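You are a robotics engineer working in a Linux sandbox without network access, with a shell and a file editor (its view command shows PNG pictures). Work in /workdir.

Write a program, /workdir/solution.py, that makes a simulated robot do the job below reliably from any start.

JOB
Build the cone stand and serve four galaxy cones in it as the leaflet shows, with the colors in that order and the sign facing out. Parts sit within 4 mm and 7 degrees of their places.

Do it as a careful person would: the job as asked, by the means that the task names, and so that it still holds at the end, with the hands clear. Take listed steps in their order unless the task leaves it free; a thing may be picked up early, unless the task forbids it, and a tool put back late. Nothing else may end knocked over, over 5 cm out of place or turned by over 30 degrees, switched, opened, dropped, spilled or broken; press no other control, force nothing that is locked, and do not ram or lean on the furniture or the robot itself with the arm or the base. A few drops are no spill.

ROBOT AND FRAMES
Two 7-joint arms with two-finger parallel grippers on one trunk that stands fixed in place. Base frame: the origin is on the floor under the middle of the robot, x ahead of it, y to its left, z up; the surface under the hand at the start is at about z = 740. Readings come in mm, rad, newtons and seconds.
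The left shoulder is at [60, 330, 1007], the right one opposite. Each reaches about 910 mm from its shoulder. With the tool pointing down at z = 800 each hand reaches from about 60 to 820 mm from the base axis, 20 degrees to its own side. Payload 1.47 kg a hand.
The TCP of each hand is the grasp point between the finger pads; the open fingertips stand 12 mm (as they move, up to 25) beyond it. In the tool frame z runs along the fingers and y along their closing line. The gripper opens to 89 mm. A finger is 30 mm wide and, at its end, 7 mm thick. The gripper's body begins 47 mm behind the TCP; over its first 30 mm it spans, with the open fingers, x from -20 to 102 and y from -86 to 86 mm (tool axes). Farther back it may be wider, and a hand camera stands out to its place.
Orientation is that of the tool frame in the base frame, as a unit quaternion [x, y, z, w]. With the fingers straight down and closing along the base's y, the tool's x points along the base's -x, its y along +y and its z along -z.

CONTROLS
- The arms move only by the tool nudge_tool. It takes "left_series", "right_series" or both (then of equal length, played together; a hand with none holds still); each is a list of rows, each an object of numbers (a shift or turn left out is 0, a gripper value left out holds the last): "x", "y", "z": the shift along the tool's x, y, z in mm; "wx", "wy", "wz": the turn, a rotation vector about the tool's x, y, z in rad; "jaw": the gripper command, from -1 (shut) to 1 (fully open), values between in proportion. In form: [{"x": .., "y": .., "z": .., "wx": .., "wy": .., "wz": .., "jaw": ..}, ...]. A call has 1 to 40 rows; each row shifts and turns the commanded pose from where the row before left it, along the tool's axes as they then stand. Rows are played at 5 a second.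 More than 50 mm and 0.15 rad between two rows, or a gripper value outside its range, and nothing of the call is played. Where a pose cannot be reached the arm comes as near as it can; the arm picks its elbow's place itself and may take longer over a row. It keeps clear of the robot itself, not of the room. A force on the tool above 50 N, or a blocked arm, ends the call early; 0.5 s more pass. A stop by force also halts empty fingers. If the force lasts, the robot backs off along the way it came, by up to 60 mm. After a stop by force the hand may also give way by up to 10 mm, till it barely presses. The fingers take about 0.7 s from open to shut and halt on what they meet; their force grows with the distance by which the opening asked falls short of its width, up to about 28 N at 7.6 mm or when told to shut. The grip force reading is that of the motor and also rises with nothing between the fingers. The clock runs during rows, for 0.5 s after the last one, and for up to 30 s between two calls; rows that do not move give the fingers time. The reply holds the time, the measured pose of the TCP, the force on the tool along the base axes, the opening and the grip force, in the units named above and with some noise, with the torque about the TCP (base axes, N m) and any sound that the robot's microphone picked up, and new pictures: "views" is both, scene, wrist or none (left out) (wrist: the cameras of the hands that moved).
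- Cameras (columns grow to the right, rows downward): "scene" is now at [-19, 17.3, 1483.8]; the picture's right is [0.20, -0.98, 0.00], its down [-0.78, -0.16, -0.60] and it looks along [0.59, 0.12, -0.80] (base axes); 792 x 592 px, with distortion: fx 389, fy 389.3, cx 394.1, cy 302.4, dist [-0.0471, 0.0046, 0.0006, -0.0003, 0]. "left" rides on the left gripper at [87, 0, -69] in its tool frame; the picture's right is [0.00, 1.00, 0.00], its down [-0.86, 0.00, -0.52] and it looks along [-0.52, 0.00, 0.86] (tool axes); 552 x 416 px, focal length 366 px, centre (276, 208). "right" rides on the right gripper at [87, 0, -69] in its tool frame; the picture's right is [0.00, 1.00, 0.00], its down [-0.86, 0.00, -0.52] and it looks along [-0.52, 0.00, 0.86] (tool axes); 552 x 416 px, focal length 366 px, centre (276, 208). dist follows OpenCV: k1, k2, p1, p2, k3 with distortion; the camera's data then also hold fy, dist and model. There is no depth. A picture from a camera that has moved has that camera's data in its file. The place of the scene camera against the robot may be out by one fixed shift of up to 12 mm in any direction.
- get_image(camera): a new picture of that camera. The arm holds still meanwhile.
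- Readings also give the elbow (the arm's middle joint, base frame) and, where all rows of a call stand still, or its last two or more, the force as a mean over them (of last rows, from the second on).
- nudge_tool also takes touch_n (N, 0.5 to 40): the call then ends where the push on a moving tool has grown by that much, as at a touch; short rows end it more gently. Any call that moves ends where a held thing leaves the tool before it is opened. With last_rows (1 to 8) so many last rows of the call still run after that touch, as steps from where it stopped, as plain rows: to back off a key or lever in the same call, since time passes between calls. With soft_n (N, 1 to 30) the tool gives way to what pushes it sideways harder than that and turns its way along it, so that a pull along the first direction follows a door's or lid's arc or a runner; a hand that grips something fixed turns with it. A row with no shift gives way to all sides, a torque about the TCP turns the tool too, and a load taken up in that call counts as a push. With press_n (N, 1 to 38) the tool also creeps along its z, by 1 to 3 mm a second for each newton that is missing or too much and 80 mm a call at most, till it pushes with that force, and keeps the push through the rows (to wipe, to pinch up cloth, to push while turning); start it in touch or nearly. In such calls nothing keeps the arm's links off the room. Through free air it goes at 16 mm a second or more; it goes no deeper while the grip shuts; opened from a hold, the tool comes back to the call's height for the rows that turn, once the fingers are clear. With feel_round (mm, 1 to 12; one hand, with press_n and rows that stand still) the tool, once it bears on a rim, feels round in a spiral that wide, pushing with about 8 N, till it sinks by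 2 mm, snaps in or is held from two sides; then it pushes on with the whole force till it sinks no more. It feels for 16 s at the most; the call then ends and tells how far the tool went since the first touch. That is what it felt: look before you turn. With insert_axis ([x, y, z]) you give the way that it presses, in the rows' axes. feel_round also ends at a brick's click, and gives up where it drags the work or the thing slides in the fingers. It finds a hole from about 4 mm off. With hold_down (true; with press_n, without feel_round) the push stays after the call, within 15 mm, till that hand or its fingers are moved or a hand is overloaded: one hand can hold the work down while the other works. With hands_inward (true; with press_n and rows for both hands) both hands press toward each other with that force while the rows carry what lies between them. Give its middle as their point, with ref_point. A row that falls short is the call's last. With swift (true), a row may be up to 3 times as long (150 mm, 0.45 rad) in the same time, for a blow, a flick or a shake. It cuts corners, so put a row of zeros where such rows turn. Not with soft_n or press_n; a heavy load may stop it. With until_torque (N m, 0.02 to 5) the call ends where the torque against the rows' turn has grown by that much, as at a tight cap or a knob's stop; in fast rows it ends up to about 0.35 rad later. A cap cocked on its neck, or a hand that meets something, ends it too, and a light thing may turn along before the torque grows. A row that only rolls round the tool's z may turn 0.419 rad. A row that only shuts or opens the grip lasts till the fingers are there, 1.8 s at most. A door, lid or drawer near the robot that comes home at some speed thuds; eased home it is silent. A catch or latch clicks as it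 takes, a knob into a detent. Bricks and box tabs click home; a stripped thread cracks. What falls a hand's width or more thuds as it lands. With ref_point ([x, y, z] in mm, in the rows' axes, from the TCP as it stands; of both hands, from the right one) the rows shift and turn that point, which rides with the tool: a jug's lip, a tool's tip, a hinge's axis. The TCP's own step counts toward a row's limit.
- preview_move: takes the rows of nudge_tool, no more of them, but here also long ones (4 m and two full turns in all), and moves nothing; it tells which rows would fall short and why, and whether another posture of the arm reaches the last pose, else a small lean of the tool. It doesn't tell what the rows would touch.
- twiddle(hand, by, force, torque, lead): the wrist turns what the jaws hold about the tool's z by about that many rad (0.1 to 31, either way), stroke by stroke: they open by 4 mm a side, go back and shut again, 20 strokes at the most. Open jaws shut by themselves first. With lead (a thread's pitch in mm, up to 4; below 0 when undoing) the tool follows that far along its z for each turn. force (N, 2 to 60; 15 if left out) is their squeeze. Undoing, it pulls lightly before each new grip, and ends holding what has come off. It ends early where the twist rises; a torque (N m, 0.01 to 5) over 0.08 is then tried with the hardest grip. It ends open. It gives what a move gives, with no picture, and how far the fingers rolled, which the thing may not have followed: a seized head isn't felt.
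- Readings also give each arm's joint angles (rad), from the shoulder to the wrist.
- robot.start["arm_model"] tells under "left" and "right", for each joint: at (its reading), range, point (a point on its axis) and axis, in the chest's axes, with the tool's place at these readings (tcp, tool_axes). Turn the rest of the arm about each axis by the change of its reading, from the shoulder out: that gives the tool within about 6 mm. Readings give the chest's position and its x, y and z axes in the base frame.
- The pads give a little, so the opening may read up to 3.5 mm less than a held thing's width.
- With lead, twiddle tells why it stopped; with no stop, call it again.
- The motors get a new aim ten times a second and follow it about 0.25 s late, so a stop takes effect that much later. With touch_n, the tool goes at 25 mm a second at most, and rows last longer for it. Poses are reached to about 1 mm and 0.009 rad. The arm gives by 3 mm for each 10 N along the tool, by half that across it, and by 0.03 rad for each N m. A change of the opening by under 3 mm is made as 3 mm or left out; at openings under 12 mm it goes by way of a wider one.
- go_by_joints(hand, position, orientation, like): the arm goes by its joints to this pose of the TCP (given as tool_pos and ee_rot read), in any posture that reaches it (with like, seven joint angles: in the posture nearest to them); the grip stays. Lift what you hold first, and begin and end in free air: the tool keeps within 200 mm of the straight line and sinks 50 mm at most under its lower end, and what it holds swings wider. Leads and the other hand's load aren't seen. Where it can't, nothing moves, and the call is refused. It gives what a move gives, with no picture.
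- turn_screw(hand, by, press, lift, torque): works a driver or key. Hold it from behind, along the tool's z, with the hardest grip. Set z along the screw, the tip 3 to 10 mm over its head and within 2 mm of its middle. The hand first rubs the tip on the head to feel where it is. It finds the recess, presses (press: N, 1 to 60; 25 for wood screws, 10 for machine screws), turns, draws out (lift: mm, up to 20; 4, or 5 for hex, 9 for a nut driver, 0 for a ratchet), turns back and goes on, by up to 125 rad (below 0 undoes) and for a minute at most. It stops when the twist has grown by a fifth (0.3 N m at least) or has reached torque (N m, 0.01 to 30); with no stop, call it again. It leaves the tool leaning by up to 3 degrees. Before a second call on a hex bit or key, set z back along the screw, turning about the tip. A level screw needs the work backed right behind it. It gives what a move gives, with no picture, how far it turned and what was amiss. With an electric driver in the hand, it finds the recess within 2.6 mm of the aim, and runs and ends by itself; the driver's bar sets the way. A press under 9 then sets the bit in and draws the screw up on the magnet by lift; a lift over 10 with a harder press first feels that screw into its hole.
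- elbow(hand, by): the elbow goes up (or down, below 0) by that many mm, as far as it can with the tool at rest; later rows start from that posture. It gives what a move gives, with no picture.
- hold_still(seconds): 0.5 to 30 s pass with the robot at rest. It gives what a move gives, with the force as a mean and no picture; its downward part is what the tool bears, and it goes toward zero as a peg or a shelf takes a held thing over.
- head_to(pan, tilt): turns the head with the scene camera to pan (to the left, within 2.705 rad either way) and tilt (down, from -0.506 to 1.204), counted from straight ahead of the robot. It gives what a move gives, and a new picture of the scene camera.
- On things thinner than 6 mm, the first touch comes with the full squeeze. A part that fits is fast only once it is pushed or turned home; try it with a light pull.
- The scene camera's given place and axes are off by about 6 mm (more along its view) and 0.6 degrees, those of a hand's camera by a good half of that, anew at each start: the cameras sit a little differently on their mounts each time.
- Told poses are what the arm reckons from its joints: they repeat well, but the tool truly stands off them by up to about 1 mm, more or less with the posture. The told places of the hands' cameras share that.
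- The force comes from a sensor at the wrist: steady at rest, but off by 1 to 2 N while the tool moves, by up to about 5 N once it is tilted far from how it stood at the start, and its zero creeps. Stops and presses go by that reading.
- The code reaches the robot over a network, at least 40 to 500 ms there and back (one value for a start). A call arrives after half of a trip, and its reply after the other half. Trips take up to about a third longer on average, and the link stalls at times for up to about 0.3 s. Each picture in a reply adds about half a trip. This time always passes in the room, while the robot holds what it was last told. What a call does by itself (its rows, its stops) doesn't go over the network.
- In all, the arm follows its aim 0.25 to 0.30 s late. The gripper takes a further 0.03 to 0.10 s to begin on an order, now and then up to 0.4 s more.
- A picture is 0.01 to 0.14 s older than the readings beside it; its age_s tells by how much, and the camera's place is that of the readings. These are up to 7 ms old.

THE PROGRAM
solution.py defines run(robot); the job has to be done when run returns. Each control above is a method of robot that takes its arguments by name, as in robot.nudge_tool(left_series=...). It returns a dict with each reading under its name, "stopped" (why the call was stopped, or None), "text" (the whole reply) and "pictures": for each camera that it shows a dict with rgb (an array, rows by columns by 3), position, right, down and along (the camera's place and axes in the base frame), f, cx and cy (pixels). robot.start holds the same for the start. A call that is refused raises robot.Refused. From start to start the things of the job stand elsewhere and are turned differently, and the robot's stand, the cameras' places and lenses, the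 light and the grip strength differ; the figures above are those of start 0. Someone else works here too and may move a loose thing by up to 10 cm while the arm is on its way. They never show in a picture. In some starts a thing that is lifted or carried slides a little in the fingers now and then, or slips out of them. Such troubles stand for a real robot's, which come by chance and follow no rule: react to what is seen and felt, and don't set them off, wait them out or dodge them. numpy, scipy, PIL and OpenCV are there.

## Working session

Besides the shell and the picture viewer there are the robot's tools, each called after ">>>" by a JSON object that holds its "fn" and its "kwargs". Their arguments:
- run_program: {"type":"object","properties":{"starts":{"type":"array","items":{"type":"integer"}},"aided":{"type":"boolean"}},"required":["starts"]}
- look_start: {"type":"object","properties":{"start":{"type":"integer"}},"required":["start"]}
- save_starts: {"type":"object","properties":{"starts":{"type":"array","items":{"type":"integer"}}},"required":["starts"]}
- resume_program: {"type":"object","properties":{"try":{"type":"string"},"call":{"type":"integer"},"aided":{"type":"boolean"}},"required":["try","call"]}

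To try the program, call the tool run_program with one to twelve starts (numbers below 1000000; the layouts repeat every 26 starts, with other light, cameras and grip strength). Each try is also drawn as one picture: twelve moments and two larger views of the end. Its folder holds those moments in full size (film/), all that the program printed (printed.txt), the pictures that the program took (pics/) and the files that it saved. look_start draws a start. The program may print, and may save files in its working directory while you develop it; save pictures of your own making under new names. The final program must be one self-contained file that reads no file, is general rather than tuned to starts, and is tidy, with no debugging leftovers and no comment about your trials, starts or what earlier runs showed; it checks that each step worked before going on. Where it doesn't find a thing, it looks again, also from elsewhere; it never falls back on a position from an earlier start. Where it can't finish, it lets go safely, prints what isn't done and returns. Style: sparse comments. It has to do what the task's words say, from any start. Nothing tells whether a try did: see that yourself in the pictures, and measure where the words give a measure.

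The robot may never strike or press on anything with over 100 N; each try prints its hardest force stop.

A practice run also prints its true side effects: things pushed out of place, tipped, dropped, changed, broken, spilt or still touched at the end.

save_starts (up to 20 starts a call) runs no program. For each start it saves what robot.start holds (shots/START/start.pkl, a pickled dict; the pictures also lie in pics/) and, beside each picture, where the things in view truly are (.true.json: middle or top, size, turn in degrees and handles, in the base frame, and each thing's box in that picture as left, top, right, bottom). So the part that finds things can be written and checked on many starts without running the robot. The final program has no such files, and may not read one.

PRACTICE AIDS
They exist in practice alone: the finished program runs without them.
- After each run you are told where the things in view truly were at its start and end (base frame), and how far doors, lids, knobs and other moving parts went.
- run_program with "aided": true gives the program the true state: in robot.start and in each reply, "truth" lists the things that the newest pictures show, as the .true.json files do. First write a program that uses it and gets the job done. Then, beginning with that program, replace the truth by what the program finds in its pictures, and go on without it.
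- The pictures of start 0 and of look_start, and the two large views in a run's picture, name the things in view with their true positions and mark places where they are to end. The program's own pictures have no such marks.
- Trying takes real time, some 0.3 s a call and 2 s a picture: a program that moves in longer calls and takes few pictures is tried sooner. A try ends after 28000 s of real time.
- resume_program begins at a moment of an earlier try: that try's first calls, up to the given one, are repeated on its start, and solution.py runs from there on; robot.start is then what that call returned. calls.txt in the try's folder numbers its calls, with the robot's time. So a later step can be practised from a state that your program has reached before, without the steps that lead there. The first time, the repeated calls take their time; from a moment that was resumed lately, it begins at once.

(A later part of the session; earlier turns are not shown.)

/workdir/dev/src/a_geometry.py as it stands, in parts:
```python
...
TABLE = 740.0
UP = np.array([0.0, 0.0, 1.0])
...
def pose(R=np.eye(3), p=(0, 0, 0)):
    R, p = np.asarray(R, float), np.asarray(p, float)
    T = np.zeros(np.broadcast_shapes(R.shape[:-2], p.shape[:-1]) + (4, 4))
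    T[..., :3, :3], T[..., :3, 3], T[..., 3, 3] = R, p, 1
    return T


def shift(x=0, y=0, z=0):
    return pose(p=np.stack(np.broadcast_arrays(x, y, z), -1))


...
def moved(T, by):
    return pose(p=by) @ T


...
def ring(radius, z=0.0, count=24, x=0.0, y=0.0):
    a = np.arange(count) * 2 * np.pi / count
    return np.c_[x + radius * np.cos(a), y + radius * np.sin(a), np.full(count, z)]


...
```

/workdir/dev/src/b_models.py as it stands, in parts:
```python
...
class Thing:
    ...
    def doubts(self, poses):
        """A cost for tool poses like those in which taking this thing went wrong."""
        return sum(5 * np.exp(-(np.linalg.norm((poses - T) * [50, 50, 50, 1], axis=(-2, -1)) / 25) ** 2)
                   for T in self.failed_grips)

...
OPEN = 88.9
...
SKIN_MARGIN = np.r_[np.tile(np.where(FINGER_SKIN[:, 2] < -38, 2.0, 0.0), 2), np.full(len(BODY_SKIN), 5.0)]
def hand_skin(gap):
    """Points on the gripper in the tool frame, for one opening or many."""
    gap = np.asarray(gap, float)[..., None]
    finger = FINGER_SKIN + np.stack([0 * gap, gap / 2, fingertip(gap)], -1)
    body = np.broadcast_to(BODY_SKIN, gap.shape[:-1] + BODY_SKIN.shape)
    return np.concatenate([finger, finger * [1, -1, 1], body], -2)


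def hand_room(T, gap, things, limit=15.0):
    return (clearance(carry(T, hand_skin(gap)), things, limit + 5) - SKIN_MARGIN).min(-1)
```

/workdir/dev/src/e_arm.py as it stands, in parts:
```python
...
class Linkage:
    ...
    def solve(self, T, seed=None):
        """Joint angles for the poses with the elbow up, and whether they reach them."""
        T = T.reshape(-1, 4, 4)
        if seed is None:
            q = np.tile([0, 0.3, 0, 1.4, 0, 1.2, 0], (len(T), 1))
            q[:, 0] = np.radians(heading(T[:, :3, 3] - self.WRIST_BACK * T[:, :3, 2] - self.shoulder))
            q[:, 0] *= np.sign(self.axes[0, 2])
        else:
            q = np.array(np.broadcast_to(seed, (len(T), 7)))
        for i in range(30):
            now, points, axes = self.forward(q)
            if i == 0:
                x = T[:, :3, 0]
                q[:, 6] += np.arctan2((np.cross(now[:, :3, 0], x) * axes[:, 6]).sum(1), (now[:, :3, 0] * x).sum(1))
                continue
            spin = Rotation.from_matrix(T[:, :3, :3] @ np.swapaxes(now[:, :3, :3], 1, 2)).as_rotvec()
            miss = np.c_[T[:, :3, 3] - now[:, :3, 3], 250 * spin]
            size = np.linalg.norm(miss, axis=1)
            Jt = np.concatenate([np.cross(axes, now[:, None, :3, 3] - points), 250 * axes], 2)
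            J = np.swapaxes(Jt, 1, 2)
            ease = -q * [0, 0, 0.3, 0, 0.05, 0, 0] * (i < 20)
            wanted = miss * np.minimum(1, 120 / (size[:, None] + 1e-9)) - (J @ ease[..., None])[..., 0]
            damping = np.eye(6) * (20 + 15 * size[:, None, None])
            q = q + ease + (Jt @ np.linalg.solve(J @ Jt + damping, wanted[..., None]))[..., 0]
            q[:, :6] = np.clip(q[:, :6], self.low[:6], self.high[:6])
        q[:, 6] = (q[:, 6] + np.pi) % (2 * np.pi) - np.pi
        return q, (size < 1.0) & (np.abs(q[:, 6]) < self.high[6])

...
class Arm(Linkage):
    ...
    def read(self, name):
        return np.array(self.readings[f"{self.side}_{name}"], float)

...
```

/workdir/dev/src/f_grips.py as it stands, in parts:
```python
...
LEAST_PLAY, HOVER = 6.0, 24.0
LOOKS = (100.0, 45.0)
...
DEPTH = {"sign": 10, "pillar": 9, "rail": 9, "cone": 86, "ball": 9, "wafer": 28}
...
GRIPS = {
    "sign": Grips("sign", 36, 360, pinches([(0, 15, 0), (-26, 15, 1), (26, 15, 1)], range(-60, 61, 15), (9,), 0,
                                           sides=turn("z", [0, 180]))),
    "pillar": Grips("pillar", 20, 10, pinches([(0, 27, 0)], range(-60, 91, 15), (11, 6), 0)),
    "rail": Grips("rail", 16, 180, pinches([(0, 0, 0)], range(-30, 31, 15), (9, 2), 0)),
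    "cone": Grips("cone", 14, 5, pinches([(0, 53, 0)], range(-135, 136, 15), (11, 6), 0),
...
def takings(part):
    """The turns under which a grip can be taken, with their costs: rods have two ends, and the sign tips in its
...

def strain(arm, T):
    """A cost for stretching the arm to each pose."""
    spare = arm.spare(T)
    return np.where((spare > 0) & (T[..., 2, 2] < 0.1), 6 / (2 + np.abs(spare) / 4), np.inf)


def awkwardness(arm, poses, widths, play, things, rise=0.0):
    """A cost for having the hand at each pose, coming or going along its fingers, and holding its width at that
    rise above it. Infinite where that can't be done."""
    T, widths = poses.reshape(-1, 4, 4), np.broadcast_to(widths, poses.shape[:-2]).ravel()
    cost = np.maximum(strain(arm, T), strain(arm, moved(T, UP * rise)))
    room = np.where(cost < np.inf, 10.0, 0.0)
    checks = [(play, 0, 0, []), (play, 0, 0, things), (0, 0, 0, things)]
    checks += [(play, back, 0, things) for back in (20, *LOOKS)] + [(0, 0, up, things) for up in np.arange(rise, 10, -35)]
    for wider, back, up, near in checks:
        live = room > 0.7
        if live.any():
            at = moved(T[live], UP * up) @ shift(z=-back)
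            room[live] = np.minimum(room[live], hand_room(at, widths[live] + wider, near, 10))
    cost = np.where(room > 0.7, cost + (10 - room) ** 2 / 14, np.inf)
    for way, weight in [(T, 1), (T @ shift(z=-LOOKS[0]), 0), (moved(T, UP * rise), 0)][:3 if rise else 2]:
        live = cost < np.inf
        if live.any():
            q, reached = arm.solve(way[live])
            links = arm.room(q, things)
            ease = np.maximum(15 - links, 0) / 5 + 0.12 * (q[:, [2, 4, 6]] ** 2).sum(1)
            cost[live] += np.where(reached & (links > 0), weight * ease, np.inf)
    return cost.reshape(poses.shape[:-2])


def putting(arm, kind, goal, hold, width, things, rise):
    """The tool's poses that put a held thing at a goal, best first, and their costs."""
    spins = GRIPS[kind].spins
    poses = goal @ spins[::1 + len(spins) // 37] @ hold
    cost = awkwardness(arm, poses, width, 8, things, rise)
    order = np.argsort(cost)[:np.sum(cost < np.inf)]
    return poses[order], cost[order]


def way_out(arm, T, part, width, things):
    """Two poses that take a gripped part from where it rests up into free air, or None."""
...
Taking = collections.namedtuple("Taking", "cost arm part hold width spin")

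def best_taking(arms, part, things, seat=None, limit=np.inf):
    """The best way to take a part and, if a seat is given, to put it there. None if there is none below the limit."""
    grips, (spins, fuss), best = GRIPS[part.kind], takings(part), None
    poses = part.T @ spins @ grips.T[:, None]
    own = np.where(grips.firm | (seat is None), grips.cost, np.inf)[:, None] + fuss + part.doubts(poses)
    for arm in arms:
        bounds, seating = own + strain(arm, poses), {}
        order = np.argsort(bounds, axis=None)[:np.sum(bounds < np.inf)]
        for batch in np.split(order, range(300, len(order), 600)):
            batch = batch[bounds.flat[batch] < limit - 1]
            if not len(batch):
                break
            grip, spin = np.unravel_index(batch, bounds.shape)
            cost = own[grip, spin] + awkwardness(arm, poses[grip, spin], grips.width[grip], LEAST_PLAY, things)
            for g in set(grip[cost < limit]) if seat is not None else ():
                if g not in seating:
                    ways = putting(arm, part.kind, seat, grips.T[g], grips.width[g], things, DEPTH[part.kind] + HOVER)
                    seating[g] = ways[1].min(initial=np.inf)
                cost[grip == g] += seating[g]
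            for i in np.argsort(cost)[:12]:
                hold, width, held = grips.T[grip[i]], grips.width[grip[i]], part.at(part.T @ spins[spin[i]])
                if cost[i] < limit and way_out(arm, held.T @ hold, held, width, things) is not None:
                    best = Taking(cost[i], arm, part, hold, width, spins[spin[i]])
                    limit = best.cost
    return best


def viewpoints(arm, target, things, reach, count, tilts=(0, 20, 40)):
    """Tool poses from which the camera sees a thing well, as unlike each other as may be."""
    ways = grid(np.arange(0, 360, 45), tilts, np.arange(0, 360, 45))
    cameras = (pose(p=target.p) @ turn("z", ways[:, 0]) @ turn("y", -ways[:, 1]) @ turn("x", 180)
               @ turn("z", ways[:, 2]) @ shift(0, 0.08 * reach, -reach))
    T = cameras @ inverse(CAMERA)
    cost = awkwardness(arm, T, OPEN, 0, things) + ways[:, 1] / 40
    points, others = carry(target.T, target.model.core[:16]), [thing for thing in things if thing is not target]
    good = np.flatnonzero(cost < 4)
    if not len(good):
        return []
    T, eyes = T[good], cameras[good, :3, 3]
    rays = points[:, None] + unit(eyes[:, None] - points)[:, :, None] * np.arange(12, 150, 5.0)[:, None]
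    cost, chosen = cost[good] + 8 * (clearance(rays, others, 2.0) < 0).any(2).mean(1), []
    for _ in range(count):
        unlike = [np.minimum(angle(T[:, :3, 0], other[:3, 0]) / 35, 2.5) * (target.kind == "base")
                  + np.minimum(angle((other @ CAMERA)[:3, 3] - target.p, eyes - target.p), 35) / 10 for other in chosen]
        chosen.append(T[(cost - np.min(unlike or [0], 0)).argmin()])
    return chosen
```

```bash
cd /workdir/dev; python3 - <<'E'
s=open('src/f_grips.py').read()
a=s.index('def strain(arm, T):'); b=s.index('def putting(')
s=s[:a]+'''def strain(arm, T):
    """A cost for stretching the arm to each pose."""
    spare = arm.spare(T)
    return np.where((spare > 0) & (T[..., 2, 2] < 0.1), 6 / (2 + np.abs(spare) / 4), np.inf)


def cramp(room):
    """A cost for having so little room round the hand."""
    return np.where(room > 0.7, np.maximum(10 - room, 0) ** 2 / 14, np.inf)


def over_table(poses, gaps):
    """How far the hand stays above the table, for rows of poses with one opening to a row."""
    corners = np.swapaxes(hand_skin(gaps)[:, HAND_CORNERS], 1, 2)
    return (poses[..., 2, :3] @ corners - SKIN_MARGIN[HAND_CORNERS]).min(-1) + poses[..., 2, 3] - TABLE


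def awkwardness(arm, poses, widths, play, things, rise=0.0):
    """A cost for having the hand at each pose, coming or going along its fingers, and holding its width at that
    rise above it. Infinite where that can't be done."""
    widths = np.broadcast_to(widths, len(poses))
    cost = np.maximum(strain(arm, poses), strain(arm, moved(poses, UP * rise)))
    room = np.where(cost < np.inf, np.minimum(over_table(poses[:, None], widths + play)[:, 0], 10), 0)
    checks = [(play, back, 0) for back in (0, 20, *LOOKS)] + [(0, 0, up) for up in (0, *np.arange(rise, 10, -35))]
    for wider, back, up in checks:
        live = room > 0.7
        if live.any():
            at = moved(poses[live], UP * up) @ shift(z=-back)
            room[live] = np.minimum(room[live], hand_room(at, widths[live] + wider, things, 10))
    cost += cramp(room)
    T = poses[cost < np.inf]
    if len(T):
        q, reached = arm.solve(np.concatenate([T, T @ shift(z=-LOOKS[0]), moved(T, UP * max(rise, 20))]))
        links = np.where(reached, arm.room(q, things), 0).reshape(3, -1).min(0)
        ease = np.maximum(15 - links, 0) / 5 + 0.12 * (q[:len(T), [2, 4, 6]] ** 2).sum(1)
        cost[cost < np.inf] += np.where(links > 0, ease, np.inf)
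    return cost


'''+s[b:]
a=s.index('def best_taking('); b=s.index('def viewpoints(')
s=s[:a]+'''def best_taking(arms, part, things, seat=None, limit=np.inf):
    """A good way to take a part and, if a seat is given, to put it there. None if there is none below the limit."""
    grips, (spins, fuss), best = GRIPS[part.kind], takings(part), None
    usable = grips.firm | (seat is None)
    holds, widths = grips.T[usable], grips.width[usable]
    poses = part.T @ spins @ holds[:, None]
    own = grips.cost[usable, None] + fuss + part.doubts(poses)
    least = own + cramp(over_table(poses, widths + LEAST_PLAY))
    for arm in sorted(arms, key=lambda arm: np.linalg.norm(arm.shoulder - part.p)):
        bounds, seating = least + strain(arm, poses), {}
        order = np.argsort(bounds, axis=None)[:np.sum(bounds < np.inf)]
        for batch in np.split(order, range(150, len(order), 150)):
            grip, spin = np.unravel_index(batch[bounds.flat[batch] < limit - 2.5], bounds.shape)
            if not len(grip):
                break
            cost = own[grip, spin] + awkwardness(arm, poses[grip, spin], widths[grip], LEAST_PLAY, things)
            for _ in range(30):
                i = cost.argmin()
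                g, held = grip[i], part.at(part.T @ spins[spin[i]])
                if cost[i] >= limit:
                    break
                if seat is not None and g not in seating:
                    ways = putting(arm, part.kind, seat, holds[g], widths[g], things, DEPTH[part.kind] + HOVER)
                    seating[g] = ways[1].min(initial=np.inf)
                total = cost[i] + seating.get(g, 0)
                if total >= limit:
                    cost[grip == g] = np.inf
                elif way_out(arm, held.T @ holds[g], held, widths[g], things) is not None:
                    best, limit = Taking(total, arm, part, holds[g], widths[g], spins[spin[i]]), total
                cost[i] = np.inf
    return best


'''+s[b:]
open('src/f_grips.py','w').write(s)
s=open('src/b_models.py').read()
s=s.replace('''def hand_room(T''','''HAND_CORNERS = np.unique([(hand_skin(gap) @ ring(1, rise, 16).T).argmax(0) for gap in (10, 55, OPEN)
                          for rise in (0, 0.3, 0.7, 1.5, 5)])


def hand_room(T''')
open('src/b_models.py','w').write(s)
s=open('src/e_arm.py').read()
s=s.replace("for i in range(30):","for i in range(24):").replace("(i < 20)","(i < 15)")
open('src/e_arm.py','w').write(s)
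E
sleep 500; cat /tmp/stock.txt
```

```text
0 33s miss[] blpiblpu 0.57 lf0.77 ba 95 ra 95 co 91 to 89 si 99 wa 100 98 97 96 ba 100!7 95!4 86 81 co 93 91 86 79 pi 100 74
1 37s miss[] blpiblpu 0.53 lf0.72 ba 91 ra 88 co 85 to 81 si 96!4 wa 98 88 82 80 ba 82 81 79 76 co 91!7 70 68 57 pi 67 66
2 28s miss[] blpiblpu 0.72 lf0.73 ba 73 ra 89 co 94 to 83 si 98!7 wa 100 98 96 93 ba 98!6 69 69!7 67!5 co 99 90 83 82 pi 98!6 81!6
3 36s miss[] blpiblpu 0.61 lf0.72 ba 94 ra 89 co 92 to 90 si 99 wa 95 95 91 91 ba 94 93 90 87 co 94 84 78!4 73 pi 96 93
4 35s miss[] blpiblpu 0.63 lf0.83 ba 99 ra 93 co 91 to 98 si 99 wa 98 97 96 96 ba 100!10 99 94 93 co 95 92 91 91 pi 98 91
5 33s miss[] blpiblpu 0.59 lf0.76 ba 66 ra 89 co 90 to 86 si 99 wa 98 97 95 93 ba 99 98 96 89 co 95 85 80 65 pi 79 74
6 31s miss['wafer'] blpiblpu 0.52 lf0.84 ba 97 ra 86 co 85 to 92 si 99 wa 96 95 ba 100 97 94 91 co 82!4 79 75 56 pi 94 93
7 25s miss[] blpiblpu 0.62 lf0.80 ba 97 ra 92 co 90 to 90 si 96 wa 97 94 93 93 ba 98 95 91 86 co 94!6 81 74 67 pi 93 93
8 22s miss[] blpiblpu 0.55 lf0.80 ba 99 ra 94 co 92 to 98 si 99 wa 99 98 98 95 ba 99!8 97 97 88 co 97 96 95 84 pi 100!8 89
9 18s miss[] blpiblpu 0.59 lf0.79 ba 82 ra 85 co 82 to 91 si 98 wa 99 97 94 94 ba 100 98 76 72 co 99 94 71 68 pi 100 89
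10 23s miss[] blpiblpu 0.61 lf0.70 ba 93 ra 87 co 84 to 85 si 96 wa 100 97 95 89 ba 95 93 91 90 co 84 76 69 65 pi 81 75
11 15s miss['topping board', 'sign', 'wafer'] blpiblpu 0.62 lf0.74 ba 85 ra 94 co 92 to 48 36 35 31 31 30 28 26 26 25 wa 25 ba 97 86 78!5 67!8 co 100 96 85 74 pi 98!4 62!5
12 21s miss['wafer'] blpiblpu 0.53 lf0.88 ba 96 ra 94 co 94 to 93 si 99 wa 96 96 94 ba 95 91 91 86 co 97 81 78 77 pi 98!9 94
13 23s miss[] blpiblpu 0.64 lf0.80 ba 96 ra 93 co 90 to 93 si 98 wa 97 92 90 89 ba 99 94 93 86 co 88 82 76 65 pi 95 93
14 19s miss[] blpiblpu 0.58 lf0.72 ba 78 ra 87 co 84 to 84 si 96 wa 91 86 85 83 ba 85 82 80!4 67 co 95 81 79 77 pi 98 72
15 18s miss['wafer'] blpiblpu 0.62 lf0.73 ba 81 ra 83 co 84 to 71 si 95!11 wa 100 94 93 ba 90!10 90!6 86!8 82 co 86 78 76 72 pi 91!9 88
16 20s miss[] blpiblpu 0.57 lf0.70 ba 98 ra 90 co 93 to 96 si 100 wa 98 97 97 93 ba 98 97 97 89 co 82 78 74 71 pi 97 87
17 19s miss[] blpiblpu 0.71 lf0.74 ba 73 ra 87 co 92 to 74 si 97!4 wa 98 96 95 95 ba 95!4 75!4 74 68!5 co 93 81 81 71 pi 82 75
18 21s miss['wafer'] blpiblpu 0.52 lf0.89 ba 90 ra 89 co 83 to 95 si 99 wa 97 96 95 ba 97 94 87!4 74 co 93 84 75 68 pi 88 77
19 18s miss[] blpiblpu 1.23 lf0.56 ba 75 ra 87 co 86 to 57 si 98!8 wa 97 92 92 82 ba 97!8 66 66!13 56 co 97 95 54 52 pi 57!5 56
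20 21s miss[] blpiblpu 0.57 lf0.75 ba 94 ra 95 co 91 to 94 si 99 wa 98 96 96 94 ba 97 92 91 89 co 89 87 82 81 pi 100!9 92
21 18s miss[] blpiblpu 0.62 lf0.86 ba 80 ra 86 co 93 to 64 si 98!7 wa 98 97 96 95 ba 95!6 79 77 74 co 96 89 79 63 pi 100!7 84!4
22 16s miss[] blpiblpu 0.55 lf0.75 ba 83 ra 94 co 91 to 90 si 99!5 wa 97 97 96 94 ba 99 90!5 86 86 co 96 91 86!6 85 pi 71 65
23 19s miss[] blpiblpu 0.73 lf0.66 ba 82 ra 87 co 91 to 57 si 92!8 wa 97 95 91 88 ba 94!6 94!7 89!7 88!4 co 97 93 81 71 pi 100!7 98
24 19s miss[] blpiblpu 0.60 lf0.59 ba 68 ra 91 co 91 to 58 si 99!9 wa 98 98 95 94 ba 97!8 96!6 67!7 63!8 co 97 80 79 72 pi 96!10 61!691
25 16s miss['wafer'] blpiblpu 0.65 lf0.88 ba 90 ra 93 co 90 to 61 si 93!11 wa 98 94 85 ba 96!9 88 79 76 co 84 84 80!4 78 pi 81 76
018 36s miss[] blpiblpu 0.70 lf0.69 ba 82 ra 89 co 72 to 75 si 98 wa 90 86 83 83 ba 90!4 88!4 88!4 86 co 88 74 67 62 pi 90 82
020_start2 36s miss[] blpiblpu 0.68 lf0.72 ba 83 ra 93 co 85 to 85 si 98 wa 97 96 96 94 ba 97!4 89 86 84 co 93 90 82 74 pi 93 91
020_start10 37s miss[] blpiblpu 0.67 lf0.71 ba 93 ra 89 co 87 to 89 si 98 wa 95 95 94 90 ba 91 90 90 79 co 78 66 62 55 pi 81 74
020_start12 36s miss[] blpiblpu 0.71 lf0.70 ba 95 ra 94 co 89 to 88 si 97 wa 96 95 94 94 ba 92 90 89 81 co 86 80 75 75 pi 90 87
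020_start13 35s miss[] blpiblpu 0.70 lf0.72 ba 93 ra 90 co 93 to 85 si 96 wa 94 88 83 82 ba 98 88 86 85 co 80 79 75 74 pi 86 80
```

```bash
cd /workdir; ls dev dev/src; wc -l dev/src/*.py; cat dev/build.py; cat dev/h.py
```

```text
dev:
build.py
cal.pkl
data.py
h.py
lib.py
mont.py
ortho.py
sheet.py
src
src_old
stock.pkl
t_all.py
t_arm.py
t_ball.py
t_block.py
t_board.py
t_cal.py
t_cal2.py
t_cone.py
t_cue.py
t_ev.py
t_far.py
t_feas.py
t_map.py
t_opt.py
t_over.py
t_over2.py
t_page.py
t_plan.py
t_prof.py
t_reach.py
t_search.py
t_show.py
t_sign.py
t_stock.py
t_survey.py
t_true.py
t_truth.py
t_zoom.py
true_worlds.pkl
worlds.pkl
x1.py
xlib.py

dev/src:
a_geometry.py
b_models.py
c_vision.py
d_search.py
e_arm.py
f_grips.py
g_table.py
h_job.py
  145 dev/src/a_geometry.py
  178 dev/src/b_models.py
  237 dev/src/c_vision.py
  115 dev/src/d_search.py
  219 dev/src/e_arm.py
  197 dev/src/f_grips.py
  173 dev/src/g_table.py
  276 dev/src/h_job.py
 1540 total
import glob,sys,pickle
src=''.join(open(f).read().rstrip('\n')+'\n' if i==0 else '\n\n'+open(f).read().strip('\n')+'\n' for i,f in enumerate(sorted(glob.glob('/workdir/dev/src/*.py'))))
for extra in sys.argv[1:]:
    if ':' in extra:
        run,n=extra.split(':'); ck=pickle.load(open(glob.glob(f'/workdir/runs/{run}*/log.pkl')[0],'rb'))['ck']
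        src+=f'\n_STATE=({n},{ck[int(n)]!r})\n'
    else: src+='\n\n'+open('/workdir/dev/'+extra).read()
open('/workdir/solution.py','w').write(src)
import pickle,traceback,time as _time
class Rec:
    def __init__(s,r): s.r=r; s.start=r.start; s.Refused=r.Refused; s.log=[]; s.n=0; s.t=0
    def __getattr__(s,n):
        def f(**k):
            x=getattr(s.r,n)(**k); s.n+=1
            y={a:b for a,b in x.items() if a!='text'}; y['call']=(n,k); y['n']=s.n
            if x.get('pictures'):
                y['pictures']={c:{**p,'rgb':cv2.imencode('.jpg',p['rgb'],[1,96])[1]} for c,p in x['pictures'].items()}
                s.npic+=1
            s.log.append(y); s.t=x.get('clock',s.t); return x
        return f
    npic=0
_R=None;_J=None;_OUT=open('notes.txt','w');_EV=[];_CK={};_STATE=None
def dump_state(J):
    keep={k:v for k,v in J.__dict__.items() if k not in('robot','arms') and not callable(v)}
    def enc(x):
        if isinstance(x,Thing): return ('THING',[i for i,t in enumerate(J.things) if t is x][0])
        if isinstance(x,dict): return {k:enc(v) for k,v in x.items()}
        if isinstance(x,list): return [enc(v) for v in x]
        return x
    return pickle.dumps({'things':[{k:v for k,v in t.__dict__.items() if k!='model'} for t in J.things],'rest':enc(keep),'mounts':[a.mount for a in J.arms]})
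def load_state(J,b):
    d=pickle.loads(b); th=[]
    for x in d['things']:
        t=Thing(x['kind'],x['T']); t.__dict__.update(x); th.append(t)
    def dec(x):
        if isinstance(x,tuple) and len(x)==2 and x[0]=='THING': return th[x[1]]
        if isinstance(x,dict): return {k:dec(v) for k,v in x.items()}
        if isinstance(x,list): return [dec(v) for v in x]
        return x
    J.__dict__.update(dec(d['rest']))
    for a,m in zip(J.arms,d['mounts']): a.mount=m
def _f(x):
    if isinstance(x,Thing): return f'{x}@{x.p.round(1).tolist()}^{x.T[:2,2].round(3).tolist()}'
    if isinstance(x,(float,np.floating)): return f'{x:.2f}'
    if isinstance(x,(np.ndarray,tuple)): return str(np.round(x,1).tolist())
    return str(x)
def _true(t):
    nm={'cone':'waffle','ball':f'{t.colour} ice','base':'stand base'}.get(t.kind,t.kind)
    for r in _R.log[::-1]:
        if r.get('truth'):
            c=[x for x in r['truth'] if nm in x['name']]
            if not c: return ''
            x=min(c,key=lambda x:np.linalg.norm(t.p-x['centre']))
            return f" err{(t.p-x['centre']).round(1).tolist()} tilt{angle(t.axis,UP):.1f}/{x['tilt']}"
    return ''
def note(*w):
    s=f'[{_R.n} p{_R.npic-1} {_R.t:.0f}s] '
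    if w[0] in('renew','weigh'):
        d=w[2].p-w[1].p; s+=f'{w[0]} {w[1]} {w[2].p.round(1).tolist()} d{d.round(1).tolist()} {angle(w[1].axis,w[2].axis):.1f}deg sh{w[3]:.2f} n{w[4]}'+_true(w[2])
        _EV.append((w[0],_R.npic-1,w[1].kind,w[1].T.copy(),w[2].T.copy(),[(t.kind,t.T.copy(),t.colour) for t in _J.things if t is not w[1]]))
    elif w[0]=='step':
        _CK[_R.n]=dump_state(_J); s+='step '+' '.join(map(_f,w[1:]))
    else: s+=' '.join(map(_f,w))
    _OUT.write(s+'\n'); _OUT.flush()
def run(robot):
    global _R,_J
    _R=Rec(robot); _J=Job(_R); t0=_time.process_time()
    rec=_J.recognise
    def recognise(v):
        try: rec(v)
        finally:
            pickle.dump([(t.kind,t.T,t.colour) for t in _J.things],open('world.pkl','wb'))
            _OUT.write(''.join(f'   {_f(t)}\n' for t in _J.things))
    _J.recognise=recognise
    try:
        if _STATE: _R.n=_STATE[0]; load_state(_J,_STATE[1]); _J.build()
        else: _J.run()
    except Exception: print(traceback.format_exc()[-600:]); _OUT.write(traceback.format_exc())
    finally:
        pickle.dump({'log':_R.log,'mounts':{a.side:a.mount for a in _J.arms},'ev':_EV,'ck':_CK},open('log.pkl','wb'))
        _OUT.write(f'cpu {_time.process_time()-t0:.0f}\n'); _OUT.flush()
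```

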